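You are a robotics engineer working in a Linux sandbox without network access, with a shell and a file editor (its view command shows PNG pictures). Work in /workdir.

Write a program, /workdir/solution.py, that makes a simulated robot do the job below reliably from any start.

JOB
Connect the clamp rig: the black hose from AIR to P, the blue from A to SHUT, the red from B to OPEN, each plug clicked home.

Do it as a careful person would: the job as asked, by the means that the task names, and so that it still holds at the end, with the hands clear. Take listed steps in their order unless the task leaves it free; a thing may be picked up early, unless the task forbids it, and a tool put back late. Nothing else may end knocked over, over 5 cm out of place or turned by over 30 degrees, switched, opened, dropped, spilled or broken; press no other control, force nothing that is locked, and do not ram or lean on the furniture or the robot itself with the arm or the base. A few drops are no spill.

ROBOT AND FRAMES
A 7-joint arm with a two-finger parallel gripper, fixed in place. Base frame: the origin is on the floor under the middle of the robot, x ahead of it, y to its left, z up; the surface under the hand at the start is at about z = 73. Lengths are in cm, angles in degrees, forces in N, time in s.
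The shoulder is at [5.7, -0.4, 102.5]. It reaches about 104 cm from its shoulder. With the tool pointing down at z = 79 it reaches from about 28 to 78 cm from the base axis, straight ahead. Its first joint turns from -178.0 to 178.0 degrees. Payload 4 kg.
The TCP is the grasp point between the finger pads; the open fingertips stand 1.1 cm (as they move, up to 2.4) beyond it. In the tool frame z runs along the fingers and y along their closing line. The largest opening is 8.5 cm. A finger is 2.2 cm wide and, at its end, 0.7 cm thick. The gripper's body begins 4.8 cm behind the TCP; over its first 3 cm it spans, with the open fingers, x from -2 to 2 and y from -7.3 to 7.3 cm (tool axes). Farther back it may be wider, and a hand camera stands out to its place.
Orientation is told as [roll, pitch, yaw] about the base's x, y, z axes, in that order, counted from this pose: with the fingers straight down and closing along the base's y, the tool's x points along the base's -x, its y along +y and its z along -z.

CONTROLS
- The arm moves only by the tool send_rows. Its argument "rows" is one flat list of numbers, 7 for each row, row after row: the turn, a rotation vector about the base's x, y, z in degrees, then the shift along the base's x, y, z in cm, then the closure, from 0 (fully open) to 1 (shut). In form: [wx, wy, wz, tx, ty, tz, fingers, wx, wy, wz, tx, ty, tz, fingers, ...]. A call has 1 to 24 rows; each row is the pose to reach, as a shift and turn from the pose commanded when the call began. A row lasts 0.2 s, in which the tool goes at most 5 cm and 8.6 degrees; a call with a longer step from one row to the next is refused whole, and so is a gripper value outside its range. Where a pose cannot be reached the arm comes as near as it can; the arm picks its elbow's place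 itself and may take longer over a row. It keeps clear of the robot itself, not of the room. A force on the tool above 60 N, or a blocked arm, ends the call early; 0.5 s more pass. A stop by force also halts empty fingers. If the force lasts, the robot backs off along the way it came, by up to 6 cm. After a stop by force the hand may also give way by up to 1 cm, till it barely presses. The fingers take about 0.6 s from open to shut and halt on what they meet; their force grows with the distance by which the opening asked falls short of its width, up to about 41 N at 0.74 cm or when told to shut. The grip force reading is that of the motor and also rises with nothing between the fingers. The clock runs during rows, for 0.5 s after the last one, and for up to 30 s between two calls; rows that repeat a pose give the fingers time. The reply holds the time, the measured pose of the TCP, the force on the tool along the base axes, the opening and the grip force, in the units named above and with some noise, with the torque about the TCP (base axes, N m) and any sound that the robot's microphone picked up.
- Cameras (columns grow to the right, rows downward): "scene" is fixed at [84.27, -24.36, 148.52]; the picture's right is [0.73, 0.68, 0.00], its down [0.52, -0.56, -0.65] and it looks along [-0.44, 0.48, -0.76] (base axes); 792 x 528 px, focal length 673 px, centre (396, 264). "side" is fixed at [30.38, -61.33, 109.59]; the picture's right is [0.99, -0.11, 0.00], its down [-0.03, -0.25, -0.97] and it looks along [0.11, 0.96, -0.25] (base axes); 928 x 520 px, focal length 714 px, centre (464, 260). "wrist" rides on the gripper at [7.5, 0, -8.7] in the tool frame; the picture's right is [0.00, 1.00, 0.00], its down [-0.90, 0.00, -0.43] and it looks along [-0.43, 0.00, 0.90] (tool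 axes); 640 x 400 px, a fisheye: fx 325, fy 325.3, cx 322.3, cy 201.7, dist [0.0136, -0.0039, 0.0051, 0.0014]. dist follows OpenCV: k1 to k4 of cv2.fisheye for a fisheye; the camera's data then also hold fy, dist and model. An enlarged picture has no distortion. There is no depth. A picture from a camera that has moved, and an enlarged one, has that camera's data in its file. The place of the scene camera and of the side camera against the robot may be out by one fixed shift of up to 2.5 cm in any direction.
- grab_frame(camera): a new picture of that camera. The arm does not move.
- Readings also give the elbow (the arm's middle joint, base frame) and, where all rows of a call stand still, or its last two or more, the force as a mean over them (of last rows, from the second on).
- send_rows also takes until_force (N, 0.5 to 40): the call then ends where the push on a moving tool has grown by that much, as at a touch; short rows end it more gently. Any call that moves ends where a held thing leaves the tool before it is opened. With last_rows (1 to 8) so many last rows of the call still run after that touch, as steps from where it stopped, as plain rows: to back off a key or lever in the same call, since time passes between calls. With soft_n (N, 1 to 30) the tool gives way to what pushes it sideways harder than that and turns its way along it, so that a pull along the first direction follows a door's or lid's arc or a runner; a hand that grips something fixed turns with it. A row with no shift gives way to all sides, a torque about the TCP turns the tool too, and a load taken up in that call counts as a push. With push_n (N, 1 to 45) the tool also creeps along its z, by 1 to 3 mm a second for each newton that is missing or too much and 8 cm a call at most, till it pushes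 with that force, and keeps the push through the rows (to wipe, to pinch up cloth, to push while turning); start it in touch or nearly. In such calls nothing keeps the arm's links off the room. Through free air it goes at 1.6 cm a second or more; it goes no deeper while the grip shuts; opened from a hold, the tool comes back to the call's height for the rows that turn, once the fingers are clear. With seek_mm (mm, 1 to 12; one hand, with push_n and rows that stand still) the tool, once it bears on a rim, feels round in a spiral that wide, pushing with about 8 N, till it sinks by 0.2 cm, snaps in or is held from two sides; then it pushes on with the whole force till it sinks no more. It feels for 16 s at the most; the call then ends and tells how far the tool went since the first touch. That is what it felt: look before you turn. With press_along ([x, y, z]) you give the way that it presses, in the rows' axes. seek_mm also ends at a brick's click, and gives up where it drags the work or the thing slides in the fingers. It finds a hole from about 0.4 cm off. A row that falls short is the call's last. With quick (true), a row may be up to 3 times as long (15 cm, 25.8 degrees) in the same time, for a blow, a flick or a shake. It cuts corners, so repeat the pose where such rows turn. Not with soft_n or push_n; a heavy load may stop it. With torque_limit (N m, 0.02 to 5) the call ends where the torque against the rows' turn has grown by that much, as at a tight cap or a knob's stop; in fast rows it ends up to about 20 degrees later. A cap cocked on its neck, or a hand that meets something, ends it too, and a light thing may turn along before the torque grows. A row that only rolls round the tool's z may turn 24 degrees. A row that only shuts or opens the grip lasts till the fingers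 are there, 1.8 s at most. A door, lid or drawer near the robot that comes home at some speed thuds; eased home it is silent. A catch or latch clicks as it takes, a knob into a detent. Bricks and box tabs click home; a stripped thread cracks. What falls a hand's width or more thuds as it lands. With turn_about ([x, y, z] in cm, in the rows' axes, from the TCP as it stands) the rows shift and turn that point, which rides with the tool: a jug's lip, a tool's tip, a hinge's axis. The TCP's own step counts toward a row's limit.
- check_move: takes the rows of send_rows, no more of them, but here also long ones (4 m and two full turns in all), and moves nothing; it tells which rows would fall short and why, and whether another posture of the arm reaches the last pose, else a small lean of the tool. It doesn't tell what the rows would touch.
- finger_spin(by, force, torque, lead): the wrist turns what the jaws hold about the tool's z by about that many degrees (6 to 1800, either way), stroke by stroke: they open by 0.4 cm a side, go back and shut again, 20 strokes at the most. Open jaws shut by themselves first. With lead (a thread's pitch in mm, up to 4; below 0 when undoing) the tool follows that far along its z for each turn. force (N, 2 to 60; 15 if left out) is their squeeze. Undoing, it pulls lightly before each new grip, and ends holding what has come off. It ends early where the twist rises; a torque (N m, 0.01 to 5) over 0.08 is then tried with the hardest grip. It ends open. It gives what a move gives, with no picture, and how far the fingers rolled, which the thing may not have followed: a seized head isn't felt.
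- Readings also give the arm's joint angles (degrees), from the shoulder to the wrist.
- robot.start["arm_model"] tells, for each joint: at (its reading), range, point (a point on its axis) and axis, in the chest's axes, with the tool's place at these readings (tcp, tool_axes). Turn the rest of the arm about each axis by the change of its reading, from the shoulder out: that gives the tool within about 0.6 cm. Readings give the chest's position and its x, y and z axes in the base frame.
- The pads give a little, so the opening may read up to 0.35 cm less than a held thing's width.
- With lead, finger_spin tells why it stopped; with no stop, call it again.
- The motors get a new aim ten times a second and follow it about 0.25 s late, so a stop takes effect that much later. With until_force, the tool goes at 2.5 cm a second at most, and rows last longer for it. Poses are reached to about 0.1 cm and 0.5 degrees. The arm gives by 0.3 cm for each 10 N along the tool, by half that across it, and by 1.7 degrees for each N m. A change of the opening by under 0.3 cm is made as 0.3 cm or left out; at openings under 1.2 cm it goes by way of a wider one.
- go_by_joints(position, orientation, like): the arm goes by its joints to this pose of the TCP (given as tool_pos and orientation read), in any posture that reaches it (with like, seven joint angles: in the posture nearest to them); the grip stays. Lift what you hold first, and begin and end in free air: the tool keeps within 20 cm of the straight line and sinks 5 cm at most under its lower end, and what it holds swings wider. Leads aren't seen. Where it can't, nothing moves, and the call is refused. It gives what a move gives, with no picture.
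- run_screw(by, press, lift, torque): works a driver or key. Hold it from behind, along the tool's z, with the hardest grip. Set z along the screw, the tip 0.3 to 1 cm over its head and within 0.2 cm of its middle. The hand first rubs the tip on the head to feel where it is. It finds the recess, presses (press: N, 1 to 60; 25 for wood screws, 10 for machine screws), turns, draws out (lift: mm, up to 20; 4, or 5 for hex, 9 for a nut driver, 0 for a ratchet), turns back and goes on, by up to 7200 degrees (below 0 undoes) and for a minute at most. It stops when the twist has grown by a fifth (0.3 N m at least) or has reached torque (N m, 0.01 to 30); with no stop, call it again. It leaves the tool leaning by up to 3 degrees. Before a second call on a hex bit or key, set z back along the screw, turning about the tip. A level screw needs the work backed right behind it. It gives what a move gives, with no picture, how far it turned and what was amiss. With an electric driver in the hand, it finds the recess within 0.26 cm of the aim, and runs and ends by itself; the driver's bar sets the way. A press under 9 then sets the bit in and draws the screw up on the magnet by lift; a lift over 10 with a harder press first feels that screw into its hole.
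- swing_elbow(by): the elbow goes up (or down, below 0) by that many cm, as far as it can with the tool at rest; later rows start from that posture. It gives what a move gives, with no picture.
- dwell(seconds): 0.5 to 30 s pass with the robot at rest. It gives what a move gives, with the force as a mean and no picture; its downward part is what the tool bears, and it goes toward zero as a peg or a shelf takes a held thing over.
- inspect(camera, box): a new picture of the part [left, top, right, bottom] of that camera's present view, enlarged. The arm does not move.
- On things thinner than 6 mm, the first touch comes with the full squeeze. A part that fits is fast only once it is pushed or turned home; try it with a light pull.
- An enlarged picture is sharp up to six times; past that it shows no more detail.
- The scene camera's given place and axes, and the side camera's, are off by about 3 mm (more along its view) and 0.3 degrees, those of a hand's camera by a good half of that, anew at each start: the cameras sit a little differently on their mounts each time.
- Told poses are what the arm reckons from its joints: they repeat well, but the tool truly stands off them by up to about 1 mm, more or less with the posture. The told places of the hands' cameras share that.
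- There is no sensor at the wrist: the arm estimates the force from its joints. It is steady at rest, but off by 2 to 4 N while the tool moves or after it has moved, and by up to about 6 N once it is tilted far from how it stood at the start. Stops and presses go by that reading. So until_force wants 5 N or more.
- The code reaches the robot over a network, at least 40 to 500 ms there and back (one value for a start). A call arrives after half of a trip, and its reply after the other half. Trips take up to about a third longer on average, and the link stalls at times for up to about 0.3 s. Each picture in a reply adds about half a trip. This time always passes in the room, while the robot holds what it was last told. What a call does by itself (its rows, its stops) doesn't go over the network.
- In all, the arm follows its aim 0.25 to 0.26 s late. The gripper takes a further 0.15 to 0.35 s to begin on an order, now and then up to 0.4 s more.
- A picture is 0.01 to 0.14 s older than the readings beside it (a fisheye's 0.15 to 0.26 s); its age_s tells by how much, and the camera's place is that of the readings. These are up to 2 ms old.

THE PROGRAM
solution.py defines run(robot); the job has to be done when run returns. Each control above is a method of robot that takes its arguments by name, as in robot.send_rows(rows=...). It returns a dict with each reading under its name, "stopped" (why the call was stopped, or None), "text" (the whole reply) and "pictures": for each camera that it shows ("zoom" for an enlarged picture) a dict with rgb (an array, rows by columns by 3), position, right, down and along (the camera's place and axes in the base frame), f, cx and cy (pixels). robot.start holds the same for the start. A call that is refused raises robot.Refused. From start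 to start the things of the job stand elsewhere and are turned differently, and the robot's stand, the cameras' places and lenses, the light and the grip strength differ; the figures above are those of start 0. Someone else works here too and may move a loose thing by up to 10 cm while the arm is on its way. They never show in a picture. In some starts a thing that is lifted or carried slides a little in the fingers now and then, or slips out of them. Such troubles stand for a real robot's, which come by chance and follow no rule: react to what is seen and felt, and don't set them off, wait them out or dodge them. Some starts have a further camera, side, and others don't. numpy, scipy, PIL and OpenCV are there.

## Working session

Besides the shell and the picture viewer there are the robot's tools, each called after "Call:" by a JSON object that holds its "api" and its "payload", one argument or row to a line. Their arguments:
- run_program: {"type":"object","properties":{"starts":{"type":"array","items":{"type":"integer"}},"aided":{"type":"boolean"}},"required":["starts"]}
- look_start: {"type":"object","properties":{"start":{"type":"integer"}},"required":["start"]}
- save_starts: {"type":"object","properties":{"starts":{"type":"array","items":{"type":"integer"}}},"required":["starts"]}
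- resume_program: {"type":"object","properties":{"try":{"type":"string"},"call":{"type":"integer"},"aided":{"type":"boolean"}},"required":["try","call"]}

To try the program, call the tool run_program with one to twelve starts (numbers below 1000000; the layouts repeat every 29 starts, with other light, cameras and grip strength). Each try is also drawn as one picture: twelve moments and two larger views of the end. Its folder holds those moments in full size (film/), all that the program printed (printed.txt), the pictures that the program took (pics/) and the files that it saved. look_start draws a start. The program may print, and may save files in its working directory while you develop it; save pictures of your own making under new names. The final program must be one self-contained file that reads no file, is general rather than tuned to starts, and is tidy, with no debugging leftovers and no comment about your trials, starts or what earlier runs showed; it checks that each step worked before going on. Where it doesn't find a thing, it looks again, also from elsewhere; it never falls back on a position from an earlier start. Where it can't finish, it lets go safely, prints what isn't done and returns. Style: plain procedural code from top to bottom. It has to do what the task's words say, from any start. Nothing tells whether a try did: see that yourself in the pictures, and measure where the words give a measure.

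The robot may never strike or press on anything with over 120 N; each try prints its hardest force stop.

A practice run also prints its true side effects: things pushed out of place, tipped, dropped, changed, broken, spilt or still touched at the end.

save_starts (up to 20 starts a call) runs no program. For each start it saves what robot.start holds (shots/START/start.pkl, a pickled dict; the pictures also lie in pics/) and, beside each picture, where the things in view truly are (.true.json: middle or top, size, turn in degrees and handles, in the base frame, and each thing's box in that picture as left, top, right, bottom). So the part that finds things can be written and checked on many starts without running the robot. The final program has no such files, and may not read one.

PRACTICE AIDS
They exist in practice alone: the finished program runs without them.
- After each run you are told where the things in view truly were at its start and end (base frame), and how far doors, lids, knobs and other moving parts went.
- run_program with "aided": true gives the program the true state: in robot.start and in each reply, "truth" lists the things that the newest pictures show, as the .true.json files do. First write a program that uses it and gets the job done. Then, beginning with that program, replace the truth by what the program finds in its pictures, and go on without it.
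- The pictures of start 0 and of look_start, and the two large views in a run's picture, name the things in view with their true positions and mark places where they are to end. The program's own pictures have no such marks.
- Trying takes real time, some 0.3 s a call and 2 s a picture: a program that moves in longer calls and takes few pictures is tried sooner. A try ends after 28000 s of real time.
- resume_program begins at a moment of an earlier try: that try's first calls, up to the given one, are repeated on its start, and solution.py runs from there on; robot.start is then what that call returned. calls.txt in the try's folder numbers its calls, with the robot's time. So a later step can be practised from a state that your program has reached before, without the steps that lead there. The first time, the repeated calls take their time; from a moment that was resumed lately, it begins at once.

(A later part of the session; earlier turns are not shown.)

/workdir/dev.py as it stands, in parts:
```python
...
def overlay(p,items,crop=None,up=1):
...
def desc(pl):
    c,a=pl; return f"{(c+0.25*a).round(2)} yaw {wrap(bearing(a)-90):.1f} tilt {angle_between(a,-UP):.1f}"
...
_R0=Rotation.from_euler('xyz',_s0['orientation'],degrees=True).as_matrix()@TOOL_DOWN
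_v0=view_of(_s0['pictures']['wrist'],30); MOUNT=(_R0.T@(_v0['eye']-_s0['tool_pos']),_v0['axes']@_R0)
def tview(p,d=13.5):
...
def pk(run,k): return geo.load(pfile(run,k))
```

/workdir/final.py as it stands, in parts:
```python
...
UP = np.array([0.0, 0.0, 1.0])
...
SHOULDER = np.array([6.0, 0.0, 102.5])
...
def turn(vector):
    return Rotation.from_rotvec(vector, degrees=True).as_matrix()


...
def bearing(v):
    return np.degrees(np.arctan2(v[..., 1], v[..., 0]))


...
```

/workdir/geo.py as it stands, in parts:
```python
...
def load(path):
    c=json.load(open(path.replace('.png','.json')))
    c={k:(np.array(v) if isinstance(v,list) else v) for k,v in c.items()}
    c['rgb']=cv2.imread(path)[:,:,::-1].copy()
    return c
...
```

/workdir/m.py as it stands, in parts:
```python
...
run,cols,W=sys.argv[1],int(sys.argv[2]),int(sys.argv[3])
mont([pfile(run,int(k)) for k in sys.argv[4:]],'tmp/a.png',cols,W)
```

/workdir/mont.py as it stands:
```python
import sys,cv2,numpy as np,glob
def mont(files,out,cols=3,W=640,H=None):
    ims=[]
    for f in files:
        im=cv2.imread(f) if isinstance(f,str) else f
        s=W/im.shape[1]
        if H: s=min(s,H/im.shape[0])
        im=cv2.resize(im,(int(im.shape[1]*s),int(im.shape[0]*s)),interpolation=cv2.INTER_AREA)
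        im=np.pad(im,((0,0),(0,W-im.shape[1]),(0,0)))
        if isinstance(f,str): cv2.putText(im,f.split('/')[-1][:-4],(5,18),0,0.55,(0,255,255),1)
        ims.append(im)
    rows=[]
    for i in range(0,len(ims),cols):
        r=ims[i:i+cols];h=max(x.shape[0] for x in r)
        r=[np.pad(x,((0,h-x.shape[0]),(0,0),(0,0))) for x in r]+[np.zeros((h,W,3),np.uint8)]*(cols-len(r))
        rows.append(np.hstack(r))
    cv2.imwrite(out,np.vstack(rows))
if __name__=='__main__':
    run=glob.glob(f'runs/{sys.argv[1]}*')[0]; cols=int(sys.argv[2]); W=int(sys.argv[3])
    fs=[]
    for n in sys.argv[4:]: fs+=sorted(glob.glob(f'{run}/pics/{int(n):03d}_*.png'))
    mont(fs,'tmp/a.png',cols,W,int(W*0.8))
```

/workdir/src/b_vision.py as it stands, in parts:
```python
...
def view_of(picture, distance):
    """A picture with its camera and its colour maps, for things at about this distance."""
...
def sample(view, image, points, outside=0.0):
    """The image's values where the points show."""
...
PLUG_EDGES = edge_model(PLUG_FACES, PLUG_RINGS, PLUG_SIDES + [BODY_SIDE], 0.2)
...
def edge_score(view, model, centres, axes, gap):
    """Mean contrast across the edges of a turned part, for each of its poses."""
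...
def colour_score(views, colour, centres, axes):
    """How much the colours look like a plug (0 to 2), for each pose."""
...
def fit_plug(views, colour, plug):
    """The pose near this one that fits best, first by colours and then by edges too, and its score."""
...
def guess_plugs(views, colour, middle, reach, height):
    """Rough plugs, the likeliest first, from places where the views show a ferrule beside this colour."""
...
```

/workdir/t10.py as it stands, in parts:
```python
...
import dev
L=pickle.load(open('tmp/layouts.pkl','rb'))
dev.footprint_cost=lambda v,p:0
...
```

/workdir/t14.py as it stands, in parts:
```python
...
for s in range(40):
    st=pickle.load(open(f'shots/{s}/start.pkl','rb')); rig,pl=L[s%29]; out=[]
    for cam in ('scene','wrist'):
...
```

Call:
{"api": "run_program", "payload": {
  "starts": [0,1],
  "aided": true
}}

```text
start 0: the program ran to its end; ended at 674 s after 449 calls; force stops 0; side effects: none; picture: runs/013_start0/film.png
truly, at the start (base frame, cm): black hose middle [39.2, 22.1, 73.5]; black plug middle [49.9, 23.2, 73.9], turned -83.0 degrees; black plug middle [49.4, 18.9, 73.7], turned -95.0 degrees; blue hose middle [50.7, 28.1, 73.5]; blue plug middle [40.3, 25.8, 73.9], turned 102.0 degrees; blue plug middle [40.2, 29.9, 73.7], turned 92.0 degrees; red hose middle [48.0, 38.9, 73.5]; red plug middle [38.8, 33.4, 73.9], turned 122.0 degrees; red plug middle [37.4, 37.5, 73.7], turned 110.0 degrees; clamp rig middle [51.2, -1.5, 76.6], turned -106.0 degrees
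truly, at the end (base frame, cm): black hose middle [49.0, 7.3, 85.1]; black plug middle [47.1, 2.5, 80.1], turned 102.0 degrees; black plug middle [53.2, 8.3, 80.2], turned -74.0 degrees; blue hose middle [52.1, 1.0, 89.3]; blue plug middle [45.8, -2.1, 80.1], turned 121.0 degrees; blue plug middle [57.3, 0.8, 80.7], turned -81.0 degrees; red hose middle [49.7, -6.8, 89.7]; red plug middle [44.5, -6.7, 80.1], turned 129.0 degrees; red plug middle [54.7, -7.8, 80.7], turned -171.0 degrees; clamp rig middle [51.2, -1.5, 76.6], turned -106.0 degrees
1.91] a42.5 s-0.4 m8.7 [54.77 -7.87 82.88] y-150 t0 | true [54.7, -7.7, 82.9] y-178.0 t0
[395 p117 590s]   socket [54.74 -7.93 79.57] [ 0.02 -0.05  0.01] loc [5.19 5.01 6.57] m0.51
[397 p117 594s]   push False [2.2, 1.1, 0.2] [(0.41, 6.0)] [2.0, 1.3, 6.0] q[131 -71 129  61  13  88 -60]
[402 p117 606s] STOP stopped in row 9: the force on the tool changed by as much as was asked; the commanded pos [46.08, -15.81, 76.91] [0.6, 1.3, 1.6] [132.6, -44.8, 145.9, 110.4, 40.6, 37.3, -82.1]
[405 p117 611s] put_down
[405 p117 611s] == connect red OPEN False cpu 39
[411 p120 618s] check_rig (array([ 51.46,  -1.51,  72.32, 253.47]), 0.64) ['A', 'AIR', 'B', 'P', 'SHUT'] q[160 -36 117  82  32  80 -45] 
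      bla 3.9 [ 0.06 -0.04  0.2 ]  [53.2, 8.3, 80.2] y-74.0 t1 
      bla 3.8 [0.11 0.02 0.04]  [47.1, 2.5, 80.1] y102.0 t1 
      blu 3.7 [0.11 0.05 0.04]  [45.8, -2.1, 80.1] y120.0 t2 
      blu 4.1 [ 0.02 -0.01  0.05]  [57.3, 0.8, 80.7] y-81.0 t1 
      red 3.5 [ 0.01  0.02 -0.01]  [44.4, -6.7, 80.1] y128.0 t0
[417 p123 625s] find red [4.4, 2.2, 2.0, 1.82, 1.85, 2.24, 1.99] 
      [ 38.66 -12.62  75.18] y-139 t9 loc[14.1 -9.2  2.4] | true [38.5, -12.5, 75.2] y129.0 t8
[425 p124 641s] take True cost 2.6 [-0.45  0.    1.96] a39.0 s0.0 side[ 0.9 -0.4  0. ] L36 w283 spin57 arc130 near [5.05] width 1.36 40.9 q[ 87 -57 135 134 -11   7 -53] | true [38.5, -12.5, 75.2] y129.0 t8
[429 p125 650s]   held [-0.44  0.02  1.8 ] a39.9 s0.6 m9.2 [54.87 -8.01 87.46] y150 t1 | true [54.8, -7.8, 87.5] y-171.0 t1
[433 p127 654s]   held [-0.43  0.02  1.8 ] a40.1 s0.3 m9.0 [54.83 -7.96 82.97] y-120 t1 | true [54.8, -7.7, 83.0] y-171.0 t0
[433 p127 654s]   socket [54.71 -7.85 79.54] [-0.14  0.07 -0.06] loc [5.12 4.95 6.54] m0.53
[440 p127 662s]   push True [1.7, 3.8, 1.2] [(0.52, 5.3), (0.56, 8.7), (0.61, 10.4), (0.71, 14.0), (0.76, 16.1), (1.17, 11.9)] [2.1, 0.4, 11.9] q[131 -69 131  65  13  84 -59]
[443 p127 667s] == connect red OPEN True cpu 43
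[449 p130 674s] check_rig (array([ 51.43,  -1.5 ,  72.21, 253.64]), 0.6) ['A', 'AIR', 'B', 'OPEN', 'P', 'SHUT'] q[160 -36 118  82  32  80 -44] 
      bla 3.9 [ 0.03 -0.    0.14]  [53.2, 8.3, 80.2] y-74.0 t1 
      bla 3.4 [ 0.1   0.06 -0.  ]  [47.1, 2.5, 80.1] y102.0 t1 
      blu 3.1 [0.1  0.09 0.04]  [45.8, -2.1, 80.1] y121.0 t2 
      blu 4.1 [0.01 0.03 0.02]  [57.3, 0.8, 80.7] y-81.0 t1 
      red 3.5 [ 0.02  0.07 -0.05]  [44.5, -6.7, 80.1] y129.0 t2 
      red 4.4 [-0.02  0.05 -0.01]  [54.7, -7.8, 80.7] y-171.0 t1
All six plugs are clicked home.

start 1: the program ran to its end; ended at 185 s after 128 calls; force stops 0; side effects: none; picture: runs/013_start1/film.png
truly, at the start (base frame, cm): black hose middle [42.2, 30.7, 73.5]; black plug middle [43.8, 41.2, 73.9], turned -8.0 degrees; black plug middle [47.9, 39.6, 73.7], turned -20.0 degrees; blue hose middle [40.8, 45.2, 73.5]; blue plug middle [35.2, 36.0, 73.9], turned 149.0 degrees; blue plug middle [32.1, 39.0, 73.7], turned 137.0 degrees; red hose middle [34.3, 51.3, 73.5]; red plug middle [29.8, 41.6, 73.9], turned 156.0 degrees; red plug middle [26.4, 44.2, 73.7], turned 144.0 degrees; clamp rig middle [63.4, 17.7, 76.6], turned -68.0 degrees
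truly, at the end (base frame, cm): black hose middle [26.2, 47.3, 73.9]; black plug middle [34.4, 39.4, 74.7], turned -140.0 degrees; black plug middle [26.8, 36.3, 73.7], turned -162.0 degrees; blue hose middle [40.7, 45.3, 73.5]; blue plug middle [35.3, 35.9, 73.9], turned 151.0 degrees; blue plug middle [31.9, 39.3, 73.7], turned 138.0 degrees; red hose middle [34.3, 51.3, 73.5]; red plug middle [29.8, 41.6, 73.9], turned 156.0 degrees; red plug middle [26.4, 44.2, 73.7], turned 144.0 degrees; clamp rig middle [63.4, 17.7, 76.6], turned -68.0 degrees
26.6  85.53] y30 t1 | true [58.9, 26.7, 85.6] y177.0 t1
[61 p23 89s]   held [-0.69 -0.08  1.89] a38.3 s-0.1 m7.6 [59.04 26.64 82.3 ] y162 t0 | true [58.8, 26.7, 82.4] y177.0 t0
[61 p23 89s]   socket [58.98 26.6  78.96] [-0.03  0.07 -0.07] loc [-9.72 -0.93  5.96] m0.56
[63 p23 93s]   push False [2.0, 0.3, -1.8] [(0.37, 3.2)] [1.1, 0.5, 3.2] q[ 22  65  36  60 -63  93 -42]
[69 p23 108s] STOP stopped in row 9: the force on the tool changed by as much as was asked; the commanded pos [35.98, 38.78, 76.96] [-1.4, 0.8, 0.9] [74.0, 48.6, 35.5, 97.6, -36.9, 46.4, -24.0]
[72 p23 113s] put_down
[72 p23 113s] == connect black AIR False cpu 8
[78 p26 119s] check_rig (array([ 63.6 ,  18.03,  72.42, 292.36]), 0.69) [] q[ 15  48  36  44 -26  94  27]
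[90 p32 130s] find black [4.01, 4.47, 4.02, 2.21, 2.4, 1.63, 2.24] 
      [34.6 39.7 74.8] y-144 t95 loc[-31.4 -18.5   1.8] | true [34.4, 39.4, 74.7] y-140.0 t95 
      [27.   36.56 73.77] y-162 t90 loc[-31.5 -26.6   0.8] | true [26.8, 36.3, 73.7] y-162.0 t90
[94 p32 140s] STOP stopped in row 7: the arm was blocked (forearm on something outside); the commanded pose i [33.48, 40.76, 89.28] [-1.1, -0.9, -0.3] [102.0, 55.3, 56.1, 79.9, -9.3, 72.4, -112.9]
[94 p32 140s] take False cost 0.8 [-0.45  0.    1.96] a39.0 s0.0 side[-0.  -0.2  1. ] L-3 w295 spin-10 arc0 near [] width 2.69 0.0 q[ 102   55   56   80   -9   72 -113] | true [34.4, 39.4, 74.7] y-140.0 t95
[97 p32 145s] == connect black AIR False cpu 10
[103 p35 152s] check_rig (array([ 63.59,  18.02,  72.43, 292.5 ]), 0.68) [] q[ 12  48  29  43 -21  93  24]
[115 p41 163s] find black [4.29, 3.89, 4.29, 2.19, 2.4, 2.42, 2.26] 
      [34.6  39.73 74.72] y-143 t96 loc[-31.5 -18.4   1.7] | true [34.4, 39.4, 74.7] y-140.0 t95 
      [26.92 36.59 73.65] y-165 t89 loc[-31.5 -26.7   0.7] | true [26.8, 36.3, 73.7] y-162.0 t90
[119 p41 173s] STOP stopped in row 7: the arm was blocked (forearm on something outside); the commanded pose i [33.39, 40.81, 88.35] [-0.4, -0.4, 0.6] [101.2, 55.7, 51.0, 79.6, -3.5, 71.7, -117.7]
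[119 p41 173s] take False cost 0.8 [-0.45  0.    1.96] a39.0 s0.0 side[-0.1 -0.2  1. ] L-3 w294 spin-11 arc0 near [] width 2.77 0.1 q[ 101   56   51   80   -4   72 -118] | true [34.4, 39.4, 74.7] y-140.0 t95
[122 p41 178s] == connect black AIR False cpu 12
[128 p44 184s] check_rig (array([ 63.59,  18.01,  72.41, 292.45]), 0.69) [] q[ 10  47  23  43 -17  92  23]
Not done: black plug in AIR, black plug in P, blue plug in A, blue plug in SHUT, red plug in B, red plug in OPEN
```

```bash
cd /workdir; grep -v "^      \(bla\|blu\|red\) " runs/013_start0/printed.txt | cut -c1-230 | head -120
```

```text
[8 p4 11s] fit_rig [ 51.37  -1.55  72.91 253.89] [([51.2, -1.5, 76.6], -106.0)]
[8 p4 11s] check_rig (array([ 51.39,  -1.54,  72.42, 253.91]), 0.72) [] q[-29  25 -12  82   6  74  15]
[20 p10 22s] find black [3.8, 3.83, 1.96, 2.13, 1.88, 2.01, 2.01] 
      [49.48 18.93 73.56] y-96 t90 loc[-19.1  -7.8   0.6] | true [49.4, 18.9, 73.7] y-95.0 t90 
      [50.04 23.16 73.88] y-88 t98 loc[-23.3  -8.4   0.8] | true [49.9, 23.2, 73.9] y-83.0 t98
[22 p10 25s] CHECK would fall short: row 8, 9 (row 8: joint 6 at its end (1 is at the shoulder); short by 0.0 cm and 16.0 degrees; another posture of the arm reaches the last pose)
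[30 p11 39s] take True cost 5.3 [-0.45  0.    1.96] a39.0 s0.0 side[ 0.  -0.1  1. ] L6 w206 spin-102 arc0 near [4.06] width 1.4 41.2 q[ 105   99   70  137   18  -43 -117] | true [49.9, 23.2, 73.9] y-83.0 t98
[35 p12 54s]   held [-0.38  0.02  1.91] a39.2 s-0.2 m7.3 [53.41  8.15 86.76] y-139 t0 | true [53.4, 8.3, 86.8] y140.0 t0
[39 p14 58s]   held [-0.4   0.02  1.93] a39.6 s-0.1 m5.9 [53.38  8.29 82.38] y133 t0 | true [53.4, 8.4, 82.5] y140.0 t1
[39 p14 58s]   socket [53.2   8.13 78.99] [-0.17 -0.12 -0.01] loc [-9.81 -0.93  5.99] m0.53
[41 p14 62s] STOP stopped in row 6: the force on the tool changed by as much as was asked; the commanded pos [52.94, 6.63, 82.28] [-0.8, 1.5, 4.0] [2.7, 46.4, 29.6, 106.0, -68.7, 68.5, -30.5]
[41 p14 62s]   push False [0.6, 2.8, 1.0] [(0.45, 4.0)] [-0.8, 1.5, 4.0] q[  3  46  30 106 -69  68 -30]
[43 p15 65s]   held [-0.38  0.02  1.91] a39.3 s-0.2 m7.6 [53.25  8.07 85.82] y-30 t1 | true [53.2, 8.2, 85.9] y140.0 t1
[47 p17 69s]   held [-0.39  0.02  1.92] a39.3 s-0.1 m6.2 [53.18  8.17 82.33] y134 t0 | true [53.2, 8.3, 82.4] y140.0 t1
[47 p17 69s]   socket [53.2   8.14 78.96] [ 0.    0.02 -0.04] loc [-9.82 -0.93  5.96] m0.55
[49 p17 73s]   push False [0.8, 1.7, 0.9] [(0.37, 7.2)] [0.6, -0.1, 7.2] q[  2  46  29 106 -68  68 -31]
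[51 p18 75s]   held [-0.38  0.02  1.91] a39.2 s-0.2 m7.5 [53.19  8.09 85.56] y-42 t0 | true [53.2, 8.3, 85.6] y140.0 t1
[55 p20 80s]   held [-0.4   0.02  1.92] a39.2 s-0.1 m6.3 [53.26  8.17 82.28] y122 t0 | true [53.3, 8.3, 82.4] y140.0 t0
[55 p20 80s]   socket [53.2   8.1  79.01] [ 0.   -0.05  0.05] loc [-9.78 -0.92  6.01] m0.55
[57 p20 83s]   push False [0.0, 3.1, -0.2] [(0.45, 5.1)] [0.0, 3.1, 5.1] q[  2  46  29 106 -68  68 -31]
[59 p21 86s]   held [-0.38  0.02  1.9 ] a39.1 s-0.2 m7.5 [53.28  7.99 85.59] y-36 t0 | true [53.3, 8.2, 85.6] y140.0 t1
[63 p23 90s]   held [-0.4   0.02  1.92] a39.4 s-0.0 m6.3 [53.25  8.09 82.37] y139 t0 | true [53.3, 8.2, 82.4] y140.0 t1
[63 p23 90s]   socket [53.23  8.18 78.96] [ 0.03  0.08 -0.05] loc [-9.86 -0.92  5.96] m0.56
[65 p23 94s]   push False [-0.5, 0.9, 0.5] [(0.39, 6.2)] [-2.4, 1.7, 6.2] q[  2  46  29 106 -68  68 -31]
[71 p23 109s] STOP stopped in row 9: the force on the tool changed by as much as was asked; the commanded pos [47.1, 26.78, 76.95] [1.2, -0.4, 1.0] [44.5, 45.5, 18.8, 97.0, -21.0, 41.5, -36.8]
[74 p23 114s] put_down
[74 p23 114s] == connect black AIR False cpu 8
[80 p26 120s] check_rig (array([ 51.37,  -1.55,  72.54, 253.94]), 0.72) [] q[ -5  26  26  82 -12  75  30]
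[92 p32 131s] find black [3.85, 3.73, 2.68, 2.15, 2.15, 2.24, 2.04] 
      [46.69 27.18 73.78] y-112 t85 loc[-26.3 -12.7   0.8] | true [46.5, 27.2, 73.8] y-119.0 t84 
      [40.24 19.03 73.74] y-137 t92 loc[-16.8 -16.6   0.7] | true [40.1, 19.0, 73.7] y-138.0 t90
[100 p33 146s] take True cost 2.1 [-0.78  0.    2.03] a39.0 s0.0 side[-0. -0.  1.] L176 w258 spin119 arc0 near [4.07] width 1.4 40.7 q[  93   64   39  113   22   36 -133] | true [40.1, 19.0, 73.7] y-138.0 t90
[105 p34 160s]   held [-0.74  0.02  1.95] a38.4 s1.3 m8.1 [53.48  8.27 86.87] y-132 t1 | true [53.3, 8.2, 86.9] y-80.0 t1
[109 p36 164s]   held [-0.74  0.02  1.95] a38.4 s1.2 m7.9 [53.26  8.16 82.31] y21 t0 | true [53.2, 8.1, 82.3] y-80.0 t0
[109 p36 164s]   socket [53.26  8.08 78.85] [-0.11 -0.17 -0.15] loc [-9.78 -0.86  5.85] m0.42
[111 p36 168s] STOP stopped in row 6: the force on the tool changed by as much as was asked; the commanded pos [53.91, 9.92, 81.96] [1.5, 0.8, 0.7] [44.9, 63.1, 40.3, 68.0, -5.6, 81.8, 57.3]
[119 p36 174s]   push True [1.9, -1.6, 0.8] [(0.45, 0.7), (0.44, 4.4), (0.45, 8.2), (0.5, 10.3), (0.56, 12.4), (0.6, 15.2), (0.67, 17.6), (0.72, 19.7), (1.13, 17.0)] [-2.0, 3.4, 17.0] q[45 64 40 67 -6 82 57]
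[122 p36 179s] == connect black AIR True cpu 11
[128 p39 186s] check_rig (array([ 51.38,  -1.55,  72.51, 253.72]), 0.71) ['AIR'] q[ 11  31  54  82 -25  79  42] 
[134 p42 193s] find black [2.1, 2.18, 2.38, 2.18, 2.79, 1.86, 2.05] 
      [46.73 11.52 74.7 ] y-12 t82 loc[-11.   -8.1   1.7] | true [47.2, 11.5, 76.4] y-79.0 t5
[142 p43 208s] take False cost 3.3 [-0.64  0.    2.13] a57.0 s0.0 side[-0.1 -0.2  1. ] L-134 w111 spin36 arc68 near [2.14] width 0.0 33.4 q[-14  41 -17 128 -92  12 175] | true [49.2, 11.1, 75.5] y160.0 t60
[145 p43 214s] == connect black P False cpu 13
[151 p46 221s] check_rig (array([ 51.41,  -1.58,  72.53, 253.75]), 0.71) ['AIR'] q[ 12  32  56  82 -26  79  43] 
[157 p49 228s] find black [3.81, 2.59, 2.25, 2.1, 2.25, 2.41, 1.75] 
      [51.59  0.34 75.69] y-173 t54 loc[-2.1 -0.4  2.8] | true [51.5, 0.4, 75.7] y174.0 t50
[165 p50 243s] take True cost 3.8 [-0.75  0.    2.08] a45.0 s0.0 side[0.5 0.2 0.8] L-4 w264 spin-27 arc-33 near [4.16] width 1.4 40.3 q[ 44  57  64 106 -54  52 -41] | true [51.5, 0.4, 75.7] y174.0 t50
[169 p51 249s]   held [-0.47  0.02  2.17] a45.4 s0.4 m8.4 [47.08  2.26 86.49] y106 t1 | true [47.1, 2.4, 86.6] y102.0 t1
[173 p53 253s]   held [-0.46  0.02  2.16] a45.4 s0.3 m7.4 [47.21  2.44 82.34] y7 t0 | true [47.2, 2.6, 82.4] y102.0 t0
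[173 p53 253s]   socket [47.11  2.37 78.96] [-0.09 -0.04 -0.04] loc [-2.58 -5.18  5.96] m0.53
[175 p53 257s]   push False [-0.2, 2.7, -1.2] [(0.39, 6.0)] [-2.8, 1.8, 6.0] q[  2  52  50 120 -78  86 -10]
[177 p54 260s]   held [-0.47  0.02  2.16] a46.0 s0.4 m8.3 [47.18  2.33 85.52] y125 t1 | true [47.2, 2.5, 85.6] y102.0 t1
[181 p56 264s]   held [-0.47  0.01  2.17] a46.4 s0.2 m7.1 [47.11  2.36 82.31] y-135 t0 | true [47.2, 2.5, 82.4] y102.0 t0
[181 p56 264s]   socket [47.08  2.32 78.98] [-0.03 -0.05  0.03] loc [-2.53 -5.2   5.98] m0.53
[183 p56 268s]   push False [1.8, 2.8, -0.4] [(0.4, 3.9)] [-1.3, 0.1, 3.9] q[  0  53  49 120 -78  86 -10]
[185 p57 271s]   held [-0.46  0.02  2.16] a46.6 s0.3 m8.4 [47.06  2.27 85.54] y111 t0 | true [47.1, 2.5, 85.6] y102.0 t0
[189 p59 275s]   held [-0.47  0.01  2.18] a46.7 s0.0 m7.2 [47.14  2.31 82.36] y-162 t1 | true [47.2, 2.5, 82.4] y102.0 t0
[189 p59 275s]   socket [47.04  2.2  79.06] [-0.04 -0.12  0.08] loc [-2.4  -5.2   6.06] m0.51
[197 p59 283s]   push True [0.0, 1.3, 0.4] [(0.48, 6.3), (0.69, 4.1), (0.72, 8.4), (0.79, 13.3), (0.82, 15.1), (0.92, 16.8), (1.37, 11.7)] [-2.2, 3.8, 11.7] q[ -1  55  48 119 -79  88  -9]
[200 p59 288s] == connect black P True cpu 18
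[206 p62 296s] check_rig (array([ 51.42,  -1.57,  72.48, 253.66]), 0.7) ['AIR', 'P'] q[ 48  30  50  82 -23  78   1] 
[218 p68 308s] find blue [4.5, 4.4, 3.24, 3.45, 2.74, 2.05, 1.73] 
      [40.41 30.54 73.81] y90 t91 loc[-27.9 -19.2   0.8] | true [40.3, 30.6, 73.7] y90.0 t90 
      [40.44 25.74 73.98] y97 t101 loc[-23.3 -17.8   0.9] | true [40.3, 25.8, 73.9] y102.0 t98
[227 p69 326s] take True cost 4.3 [-0.3   0.    2.05] a51.0 s0.0 side[-0.1  0.2  1. ] L-14 w29 spin-308 arc0 near [4.89] width 1.4 41.3 q[ 24  74  -5  52 -11 101 162] | true [40.3, 25.8, 73.9] y102.0 t98
[233 p70 346s]   held [-0.38  0.02  2.06] a49.5 s-0.4 m8.5 [45.85 -2.04 86.83] y-43 t2 | true [45.9, -1.9, 86.9] y116.0 t1
[237 p72 350s]   held [-0.38  0.01  2.07] a49.4 s-0.5 m8.8 [45.9  -2.18 82.27] y-45 t0 | true [45.9, -2.0, 82.3] y116.0 t0
[237 p72 350s]   socket [45.75 -2.25 78.98] [-0.13 -0.05 -0.02] loc [ 2.23 -5.21  5.98] m0.51
[243 p72 356s]   push True [3.3, 2.0, -0.6] [(0.56, 4.1), (0.66, 7.7), (0.72, 9.4), (0.78, 12.6), (1.22, 10.0)] [-1.4, -0.1, 10.0] q[ 96 -68 118 124  19  23 -97]
[246 p72 362s] == connect blue A True cpu 22
[252 p75 370s] check_rig (array([ 51.42,  -1.55,  72.45, 253.71]), 0.69) ['A', 'AIR', 'P'] q[155 -46  99  83  45  88 -55] 
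[258 p78 377s] find blue [4.03, 2.11, 2.06, 1.88, 1.97, 2.24, 1.65] 
      [39.61 -0.81 75.22] y-123 t7 loc[  2.5 -11.5   2.5] | true [39.5, -0.8, 75.2] y110.0 t8
[266 p79 393s] take True cost 3.5 [-0.47  0.    1.93] a33.0 s0.0 side[ 1.  -0.2  0. ] L156 w293 spin167 arc207 near [5.08] width 1.4 41.1 q[ 111  -51  139  142   25   -5 -103] | true [39.5, -0.8, 75.2] y110.0 t8
[271 p80 404s]   held [-0.4   0.02  1.8 ] a34.4 s0.1 m9.0 [57.54  0.72 87.48] y-37 t1 | true [57.4, 0.7, 87.4] y-81.0 t2
[275 p82 408s]   held [-0.4   0.02  1.8 ] a34.7 s-0.0 m9.6 [57.4   0.66 82.99] y39 t0 | true [57.2, 0.6, 83.0] y-80.0 t0
[275 p82 408s]   socket [57.43  0.84 79.69] [0.04 0.12 0.09] loc [-3.98  5.16  6.69] m0.65
[283 p82 416s]   push True [0.1, -1.8, 0.1] [(0.45, 6.2), (0.66, 5.7), (0.7, 8.3), (0.75, 10.4), (0.81, 12.5), (0.89, 15.7), (1.29, 11.7)] [-1.0, -1.7, 11.7] q[172 -75 119  54  66 111  11]
[285 p82 420s] STOP out of reach [59.98, 3.92, 85.43] [0.3, 0.8, 1.5] [175.3, -75.2, 113.7, 46.7, 71.0, 117.3, 14.2]
[286 p82 420s] STOP out of reach [59.81, 3.82, 87.04] [1.8, 0.0, 1.9] [175.1, -73.1, 115.2, 47.1, 68.8, 117.3, 14.8]
[287 p82 422s] == connect blue SHUT True cpu 25
[293 p85 429s] check_rig (array([ 51.44,  -1.51,  72.32, 253.37]), 0.63) ['A', 'AIR', 'P', 'SHUT'] q[117 -45 101  82  44  88 -16] 
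[302 p89 438s] STOP out of reach [48.21, 28.37, 101.02] [1.2, 0.3, -1.0] [175.4, -54.6, 90.7, 76.1, 55.1, 97.5, -34.7]
[303 p89 445s] JOINTS [48.5, 32.2, 17.4, 70.0, -9.1, 79.1, 7.0]
[306 p91 447s] find red [4.57, 4.56, 3.36, 3.16, 2.02, 1.98, 1.59] 
      [38.9  33.47 73.88] y117 t99 loc[-30.3 -21.5   0.8] | true [38.8, 33.4, 73.9] y121.0 t97 
      [37.57 37.52 73.69] y110 t91 loc[-33.9 -23.9   0.7] | true [37.4, 37.5, 73.7] y110.0 t90
[315 p92 465s] take True cost 8.5 [-0.53  0.    2.16] a63.0 s0.0 side[-0.1  0.1  1. ] L-4 w18 spin-317 arc0 near [4.7] width 1.36 41.1 q[ 33  70 -19  54   6  92 160] | true [38.8, 33.4, 73.9] y121.0 t97
[322 p93 487s]   held [-0.48  0.02  2.13] a61.3 s-0.9 m8.4 [44.55 -6.88 86.72] y-50 t2 | true [44.6, -6.7, 86.8] y127.0 t1
[326 p95 491s]   held [-0.51  0.03  2.16] a59.4 s-0.6 m8.4 [44.59 -6.76 82.35] y-4 t2 | true [44.6, -6.7, 82.4] y127.0 t1
[326 p95 491s]   socket [44.35 -6.91 78.98] [-0.2  -0.09 -0.02] loc [ 7.09 -5.27  5.98] m0.48
[328 p95 495s]   push False [0.3, 3.5, 0.6] [(0.43, 5.5)] [2.9, 5.6, 5.5] q[ 94 -71 126 108  -2  48 -63]
[330 p96 498s]   held [-0.5   0.02  2.16] a58.5 s-0.6 m8.1 [44.31 -6.9  85.5 ] y-25 t1 | true [44.3, -6.8, 85.6] y127.0 t1
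[334 p98 502s]   held [-0.51  0.02  2.16] a58.1 s-0.4 m8.3 [44.38 -6.91 82.33] y23 t0 | true [44.4, -6.8, 82.4] y126.0 t1
[334 p98 502s]   socket [44.37 -6.91 78.98] [ 0.03 -0.   -0.  ] loc [ 7.09 -5.24  5.98] m0.49
[340 p98 509s]   push True [0.0, 2.0, 2.2] [(0.57, 5.8), (0.68, 9.4), (0.76, 12.3), (0.83, 17.2), (1.22, 12.3)] [0.0, 3.4, 12.3] q[ 95 -70 128 109  -3  46 -62]
[343 p98 514s] == connect red B True cpu 31
[349 p101 522s] check_rig (array([ 51.4 ,  -1.51,  72.29, 253.45]), 0.63) ['A', 'AIR', 'B', 'P', 'SHUT'] q[158 -38 113  82  36  82 -48] 
[355 p104 529s] find red [4.55, 2.15, 2.0, 1.8, 2.28, 2.16, 2.19] 
      [38.04 -9.39 75.2 ] y-89 t9 loc[ 11.2 -10.7   2.4] | true [37.9, -9.3, 75.2] y133.0 t8
[363 p105 546s] take True cost 2.1 [-0.45  0.    1.96] a39.0 s0.0 side[ 1.  -0.2 -0.1] L36 w277 spin47 arc152 near [4.7] width 1.4 40.3 q[ 86 -63 133 131   1  16 -58] | true [37.9, -9.3, 75.2] y133.0 t8
[367 p106 554s]   held [-0.35  0.02  1.9 ] a39.9 s0.2 m8.9 [54.87 -8.06 87.36] y-161 t1 | true [54.9, -7.9, 87.4] y-179.0 t1
[371 p108 558s]   held [-0.37  0.02  1.93] a40.3 s0.1 m8.6 [54.83 -7.96 82.89] y-169 t1 | true [54.8, -7.8, 82.9] y-179.0 t0
[371 p108 558s]   socket [54.77 -7.94 79.61] [-0.08 -0.03  0.01] loc [5.2  5.03 6.61] m0.51
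[373 p108 562s]   push False [2.7, 3.0, 0.2] [(0.42, 7.5)] [0.3, 0.7, 7.5] q[131 -69 130  64  13  86 -60]
[375 p109 564s]   held [-0.35  0.02  1.9 ] a39.9 s0.1 m9.3 [54.75 -8.03 86.1 ] y22 t1 | true [54.7, -7.8, 86.1] y-179.0 t1
[379 p111 569s]   held [-0.37  0.02  1.93] a40.2 s-0.1 m8.5 [54.8  -8.   82.99] y-147 t1 | true [54.8, -7.8, 83.0] y-179.0 t0
[379 p111 569s]   socket [54.73 -7.94 79.58] [-0.03  0.01 -0.04] loc [5.2  5.   6.58] m0.51
[381 p111 573s]   push False [0.8, 0.8, 1.6] [(0.43, 8.7)] [1.1, 1.0, 8.7] q[131 -69 130  64  13  85 -61]
[383 p112 576s]   held [-0.35  0.03  1.9 ] a41.6 s-0.4 m9.1 [54.72 -8.02 86.13] y-151 t1 | true [54.7, -7.8, 86.1] y-178.0 t1
[387 p114 580s]   held [-0.34  0.02  1.9 ] a41.8 s-0.5 m8.5 [54.74 -7.98 82.87] y-175 t0 | true [54.7, -7.8, 82.9] y-178.0 t0
[387 p114 580s]   socket [54.72 -7.88 79.56] [-0.01  0.05 -0.01] loc [5.15 4.98 6.56] m0.51
[389 p114 583s]   push False [0.5, 0.4, 0.6] [(0.38, 6.8)] [-0.1, 0.8, 6.8] q[131 -70 129  62  13  87 -60]
[391 p115 586s]   held [-0.35  0.03  1.9 ] a42.4 s-0.4 m8.9 [54.78 -7.98 86.13] y-148 t0 | true [54.7, -7.8, 86.2] y-177.0 t0
[395 p117 590s]   held [-0.36  0.02  1.91] a42.5 s-0.4 m8.7 [54.77 -7.87 82.88] y-150 t0 | true [54.7, -7.7, 82.9] y-178.0 t0
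[395 p117 590s]   socket [54.74 -7.93 79.57] [ 0.02 -0.05  0.01] loc [5.19 5.01 6.57] m0.51
[397 p117 594s]   push False [2.2, 1.1, 0.2] [(0.41, 6.0)] [2.0, 1.3, 6.0] q[131 -71 129  61  13  88 -60]
[402 p117 606s] STOP stopped in row 9: the force on the tool changed by as much as was asked; the commanded pos [46.08, -15.81, 76.91] [0.6, 1.3, 1.6] [132.6, -44.8, 145.9, 110.4, 40.6, 37.3, -82.1]
[405 p117 611s] put_down
[405 p117 611s] == connect red OPEN False cpu 39
```

View /workdir/runs/013_start0/film.png

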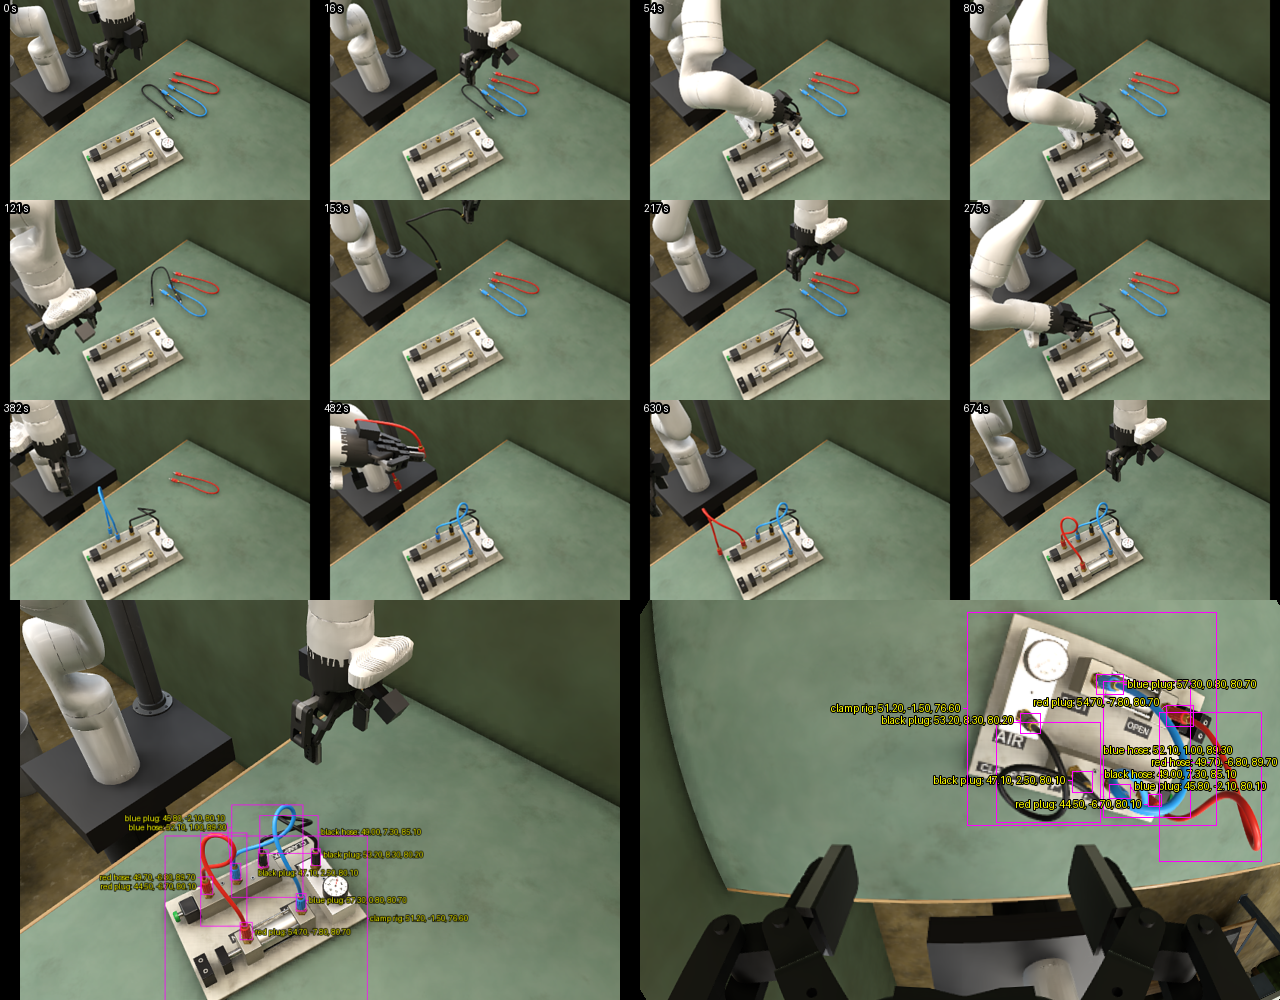

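View /workdir/runs/013_start1/film.png

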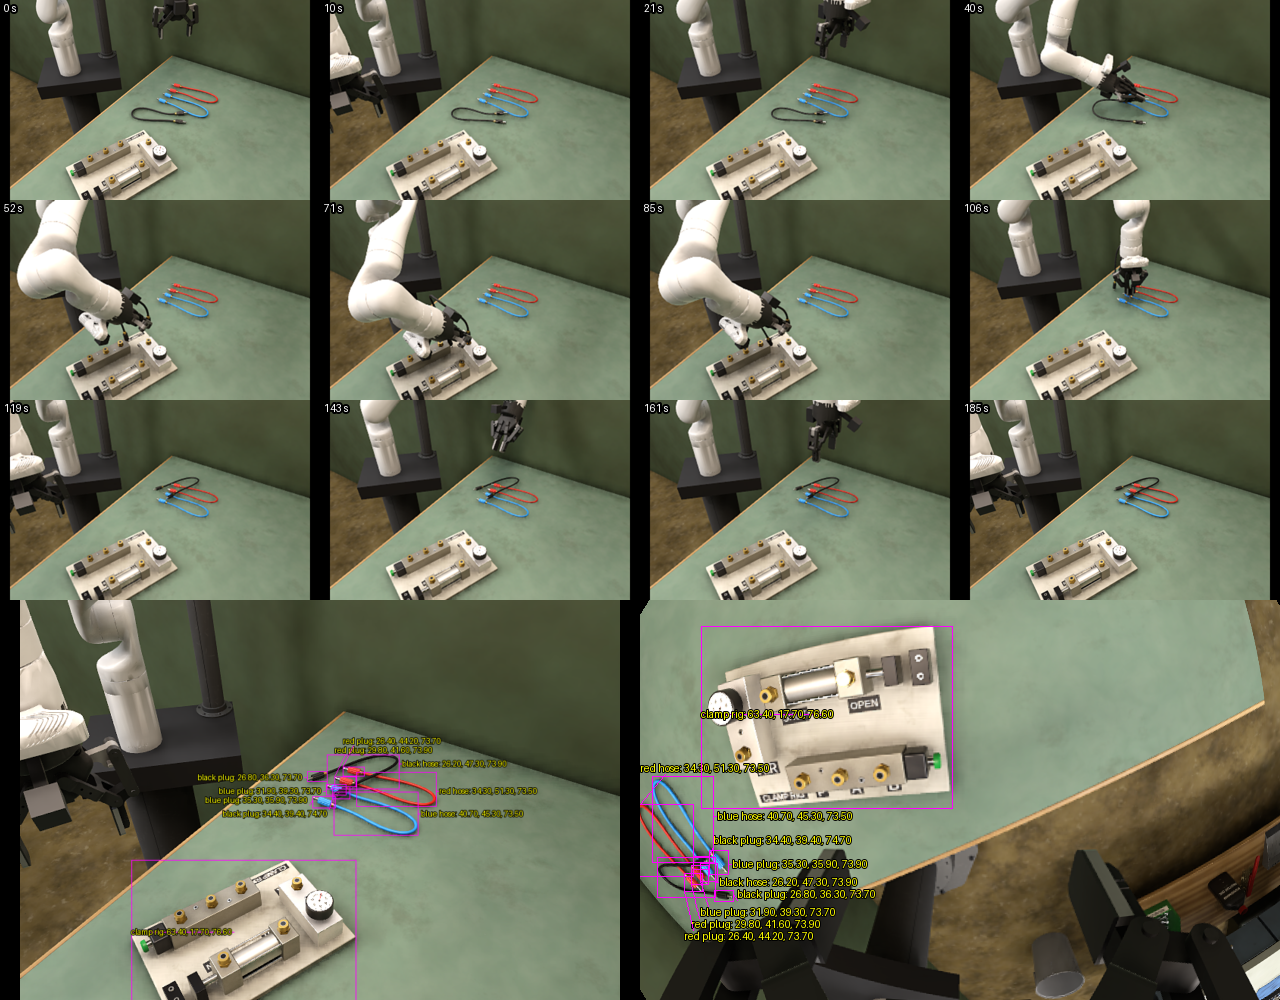

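```bash
cd /workdir; grep -v "^      \(bla\|blu\|red\) " runs/013_start1/printed.txt | cut -c1-230 | head -16; python3 - <<'E'
from dev import *
L=pickle.load(open('tmp/layouts.pkl','rb'))
ims=[]
for s in range(29):
    st=pickle.load(open(f'shots/{s}/start.pkl','rb')); rig=L[s][0]
    xs,ys=np.meshgrid(np.arange(110,-110,-0.8),np.arange(110,-50,-0.8))
    az=bearing(rig[:3]-SHOULDER); Rz=turn((0 if abs(az)<60 else -90)*UP)
    P=np.stack([ys,xs,73+0*xs],-1)@Rz.T
    v=view_of(st['pictures']['wrist'],30); a=sample(v,v['rgb'],P); v=view_of(st['pictures']['scene'],30); b=sample(v,v['rgb'],P)
    im=np.where(b.sum(-1,keepdims=True)>0,b,a); im=cv2.cvtColor(im.astype(np.uint8),cv2.COLOR_RGB2BGR)
    cv2.circle(im,(int(110/0.8),int(104/0.8)),3,(0,255,255),-1); cv2.circle(im,(int(110/0.8),int(104/0.8)),int(80/0.8),(0,255,255),1); cv2.putText(im,str(s),(4,16),0,0.5,(0,255,255))
    ims.append(im)
ims.append(ims[0]*0)
cv2.imwrite('tmp/a.png',np.vstack([np.hstack(ims[i:i+6]) for i in range(0,30,6)]))
E
```

```text
[8 p4 10s] fit_rig [ 63.57  17.98  73.3  292.6 ] [([63.4, 17.7, 76.6], -68.0)]
[8 p4 10s] check_rig (array([ 63.57,  18.  ,  72.69, 292.48]), 0.69) [] q[ 14  48  34  44 -25  94  26]
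[20 p10 22s] find black [4.11, 4.15, 2.4, 2.34, 2.6, 1.79, 1.9] 
      [48.07 39.85 73.72] y-21 t91 loc[-26.   -6.1   0.7] | true [47.9, 39.6, 73.7] y-20.0 t90 
      [44.01 41.44 73.83] y-13 t99 loc[-29.   -9.2   0.8] | true [43.8, 41.2, 73.9] y-8.0 t98
[28 p11 38s] take True cost 3.3 [-0.78  0.    2.03] a39.0 s0.0 side[ 0.1 -0.1  1. ] L7 w150 spin-137 arc0 near [3.92] width 1.37 43.6 q[  44   65   27  124 -130   83  168] | true [43.8, 41.2, 73.9] y-8.0 t98
[33 p12 52s]   held [-0.67 -0.08  1.89] a38.9 s-0.9 m8.8 [59.26 26.81 86.74] y-53 t1 | true [59.1, 26.9, 86.8] y177.0 t1
[37 p14 56s]   held [-0.67 -0.08  1.89] a39.1 s-0.7 m7.6 [59.1  26.89 82.29] y-180 t0 | true [58.9, 27.0, 82.4] y177.0 t0
[37 p14 56s]   socket [59.   26.58 79.  ] [-0.  -0.3  0. ] loc [-9.69 -0.92  6.  ] m0.60
[39 p14 60s]   push False [0.2, -1.0, -0.8] [(0.38, 4.8)] [-2.3, -1.6, 4.8] q[ 21  65  35  59 -64  94 -42]
[41 p15 63s]   held [-0.67 -0.08  1.88] a38.8 s-0.4 m8.7 [59.1  26.53 85.56] y10 t1 | true [58.9, 26.6, 85.6] y177.0 t1
[45 p17 67s]   held [-0.67 -0.08  1.89] a39.0 s-0.3 m7.7 [59.08 26.62 82.34] y-135 t0 | true [58.9, 26.7, 82.4] y177.0 t0
[45 p17 67s]   socket [58.96 26.64 78.94] [-0.04  0.06 -0.06] loc [-9.76 -0.93  5.94] m0.60
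[47 p17 71s]   push False [-0.6, -0.5, -0.5] [(0.35, 4.6)] [-0.2, -1.6, 4.6] q[ 21  65  35  59 -63  93 -43]
[49 p18 74s]   held [-0.67 -0.08  1.88] a39.2 s-0.3 m8.5 [58.96 26.64 85.52] y169 t0 | true [58.8, 26.7, 85.6] y177.0 t0
[53 p20 78s]   held [-0.66 -0.08  1.88] a39.5 s-0.2 m7.5 [58.96 26.67 82.3 ] y-101 t0 | true [58.8, 26.7, 82.4] y177.0 t0
```

View /workdir/tmp/a.png

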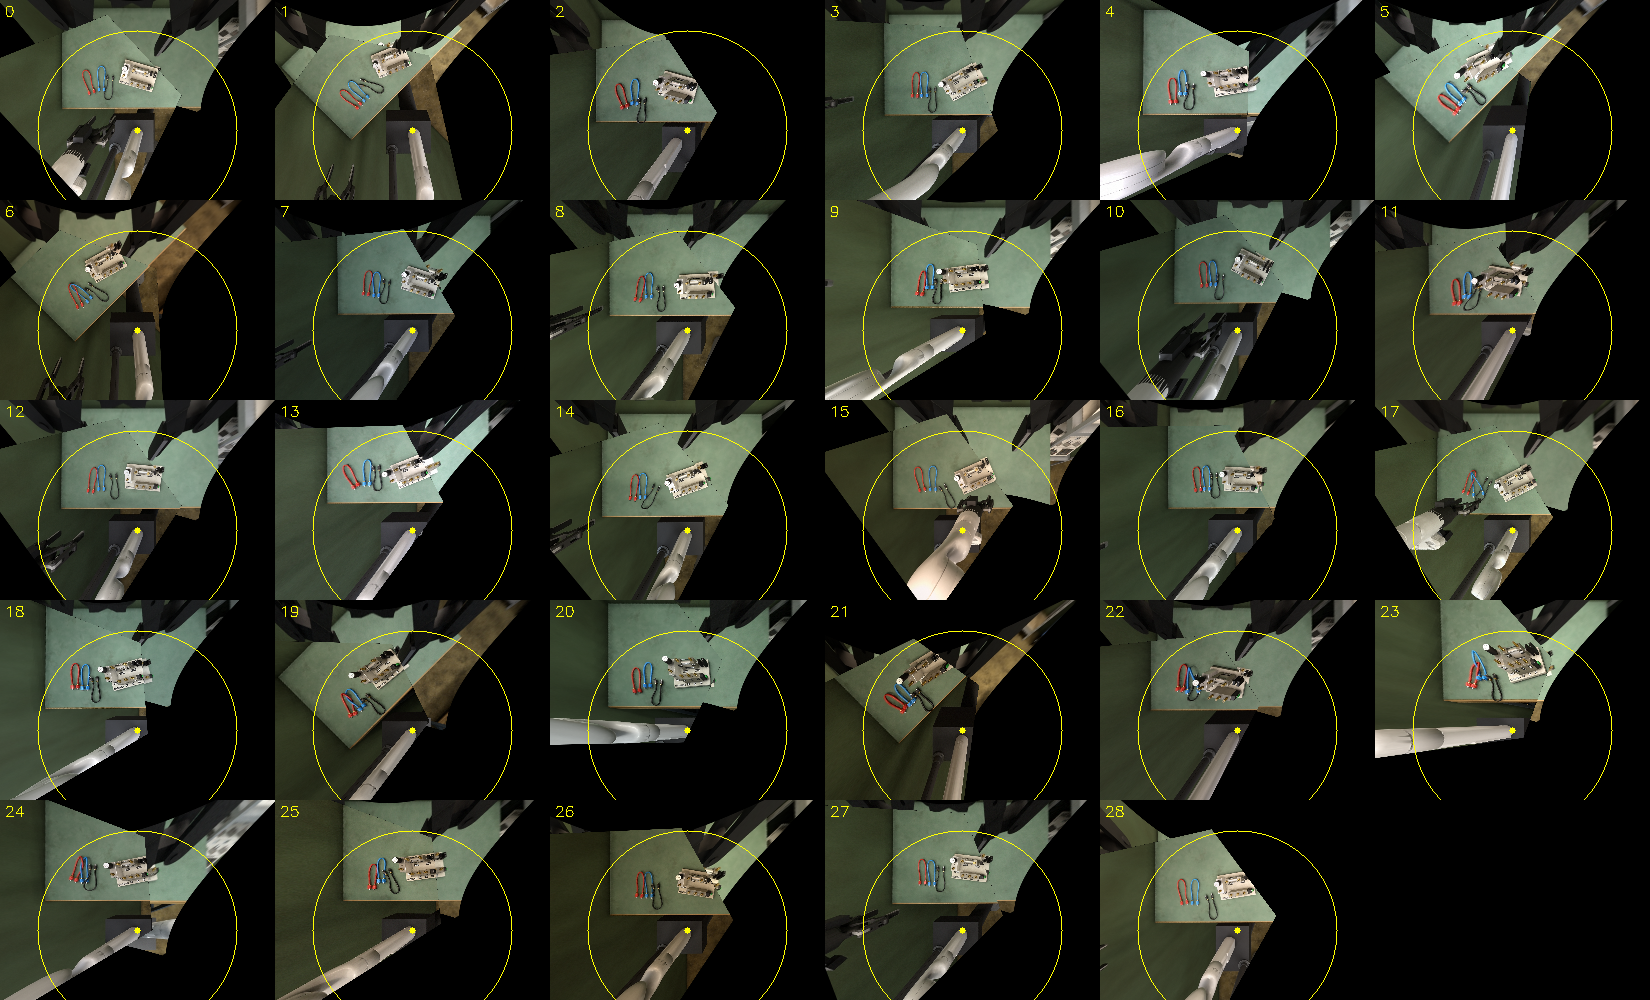

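```bash
cd /workdir; cat > t15.py <<'E'
from dev import *
ps=[pk('013_start0',k) for k in (40,41,42)]; vs=[view_of(p,38) for p in ps]
true=(np.array([47.2,11.5,76.4])+[0.15,0,0.25],-UP)
q,m=fit_plug(vs,'black',true); print(desc(q),m,[round(float(colour_score([v],'black',*q)),2) for v in vs],[round(float(6*edge_score(v,PLUG_EDGES,*q,0.05)),2) for v in vs])
g=guess_plugs(vs,'black',[53.3,8.3],12,13)
for i,a in enumerate(g[:25]): print(i,desc(a),round(float(colour_score(vs,'black',*a)),2))
ims=[overlay(p,[(PLUG_EDGES,*q)],None,1) for p in ps]+[cv2.cvtColor((np.dstack([v['black'],v['brass'],0*v['black']])*255).astype(np.uint8),cv2.COLOR_RGB2BGR) for v in vs]
mont(ims,'tmp/a.png',3,560)
E
python3 t15.py
```

```text
[47.36 11.45 76.27] yaw -9.8 tilt 5.4 4.1791977596665415 [1.66, 1.4, 1.27] [2.57, 2.6, 3.04]
0 [53.4   8.09 79.66] yaw -155.0 tilt 6.9 1.06
1 [47.34 11.63 76.05] yaw -17.5 tilt 4.0 0.85
2 [53.22  6.38 76.89] yaw 177.5 tilt 81.0 0.75
3 [44.34 -2.65 78.24] yaw 107.5 tilt 109.1 0.69
4 [58.06 -0.92 78.38] yaw -155.0 tilt 113.5 0.68
5 [52.99  8.59 78.66] yaw -152.5 tilt 97.7 0.66
6 [53.86  8.54 79.04] yaw -70.0 tilt 73.3 0.66
7 [53.47  8.59 79.13] yaw -5.0 tilt 76.2 0.66
8 [53.9   7.93 80.18] yaw -147.5 tilt 107.3 0.65
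9 [46.01  3.48 78.06] yaw 47.5 tilt 116.3 0.63
10 [47.   11.37 75.45] yaw -15.0 tilt 97.4 0.59
11 [47.25 12.05 74.43] yaw -132.5 tilt 53.0 0.56
12 [52.25 10.15 75.98] yaw -150.0 tilt 34.1 0.56
13 [52.14 10.71 75.11] yaw -145.0 tilt 48.4 0.53
14 [52.56  4.19 74.18] yaw -5.0 tilt 20.8 0.52
15 [49.96  7.69 73.56] yaw -72.5 tilt 88.8 0.52
16 [52.94  5.63 76.45] yaw -17.5 tilt 4.0 0.52
17 [53.46  8.87 80.17] yaw 172.5 tilt 71.3 0.52
18 [53.57  8.16 79.68] yaw 107.5 tilt 68.3 0.52
19 [46.01 11.37 73.2 ] yaw -80.0 tilt 52.0 0.51
20 [52.67  4.59 74.33] yaw -5.0 tilt 76.2 0.5
21 [51.47 11.43 74.14] yaw -150.0 tilt 82.4 0.5
22 [50.44  7.62 74.88] yaw -70.0 tilt 10.6 0.49
23 [45.47  6.96 74.21] yaw 160.0 tilt 108.2 0.48
24 [50.43 18.05 86.05] yaw -22.5 tilt 103.3 0.48
```

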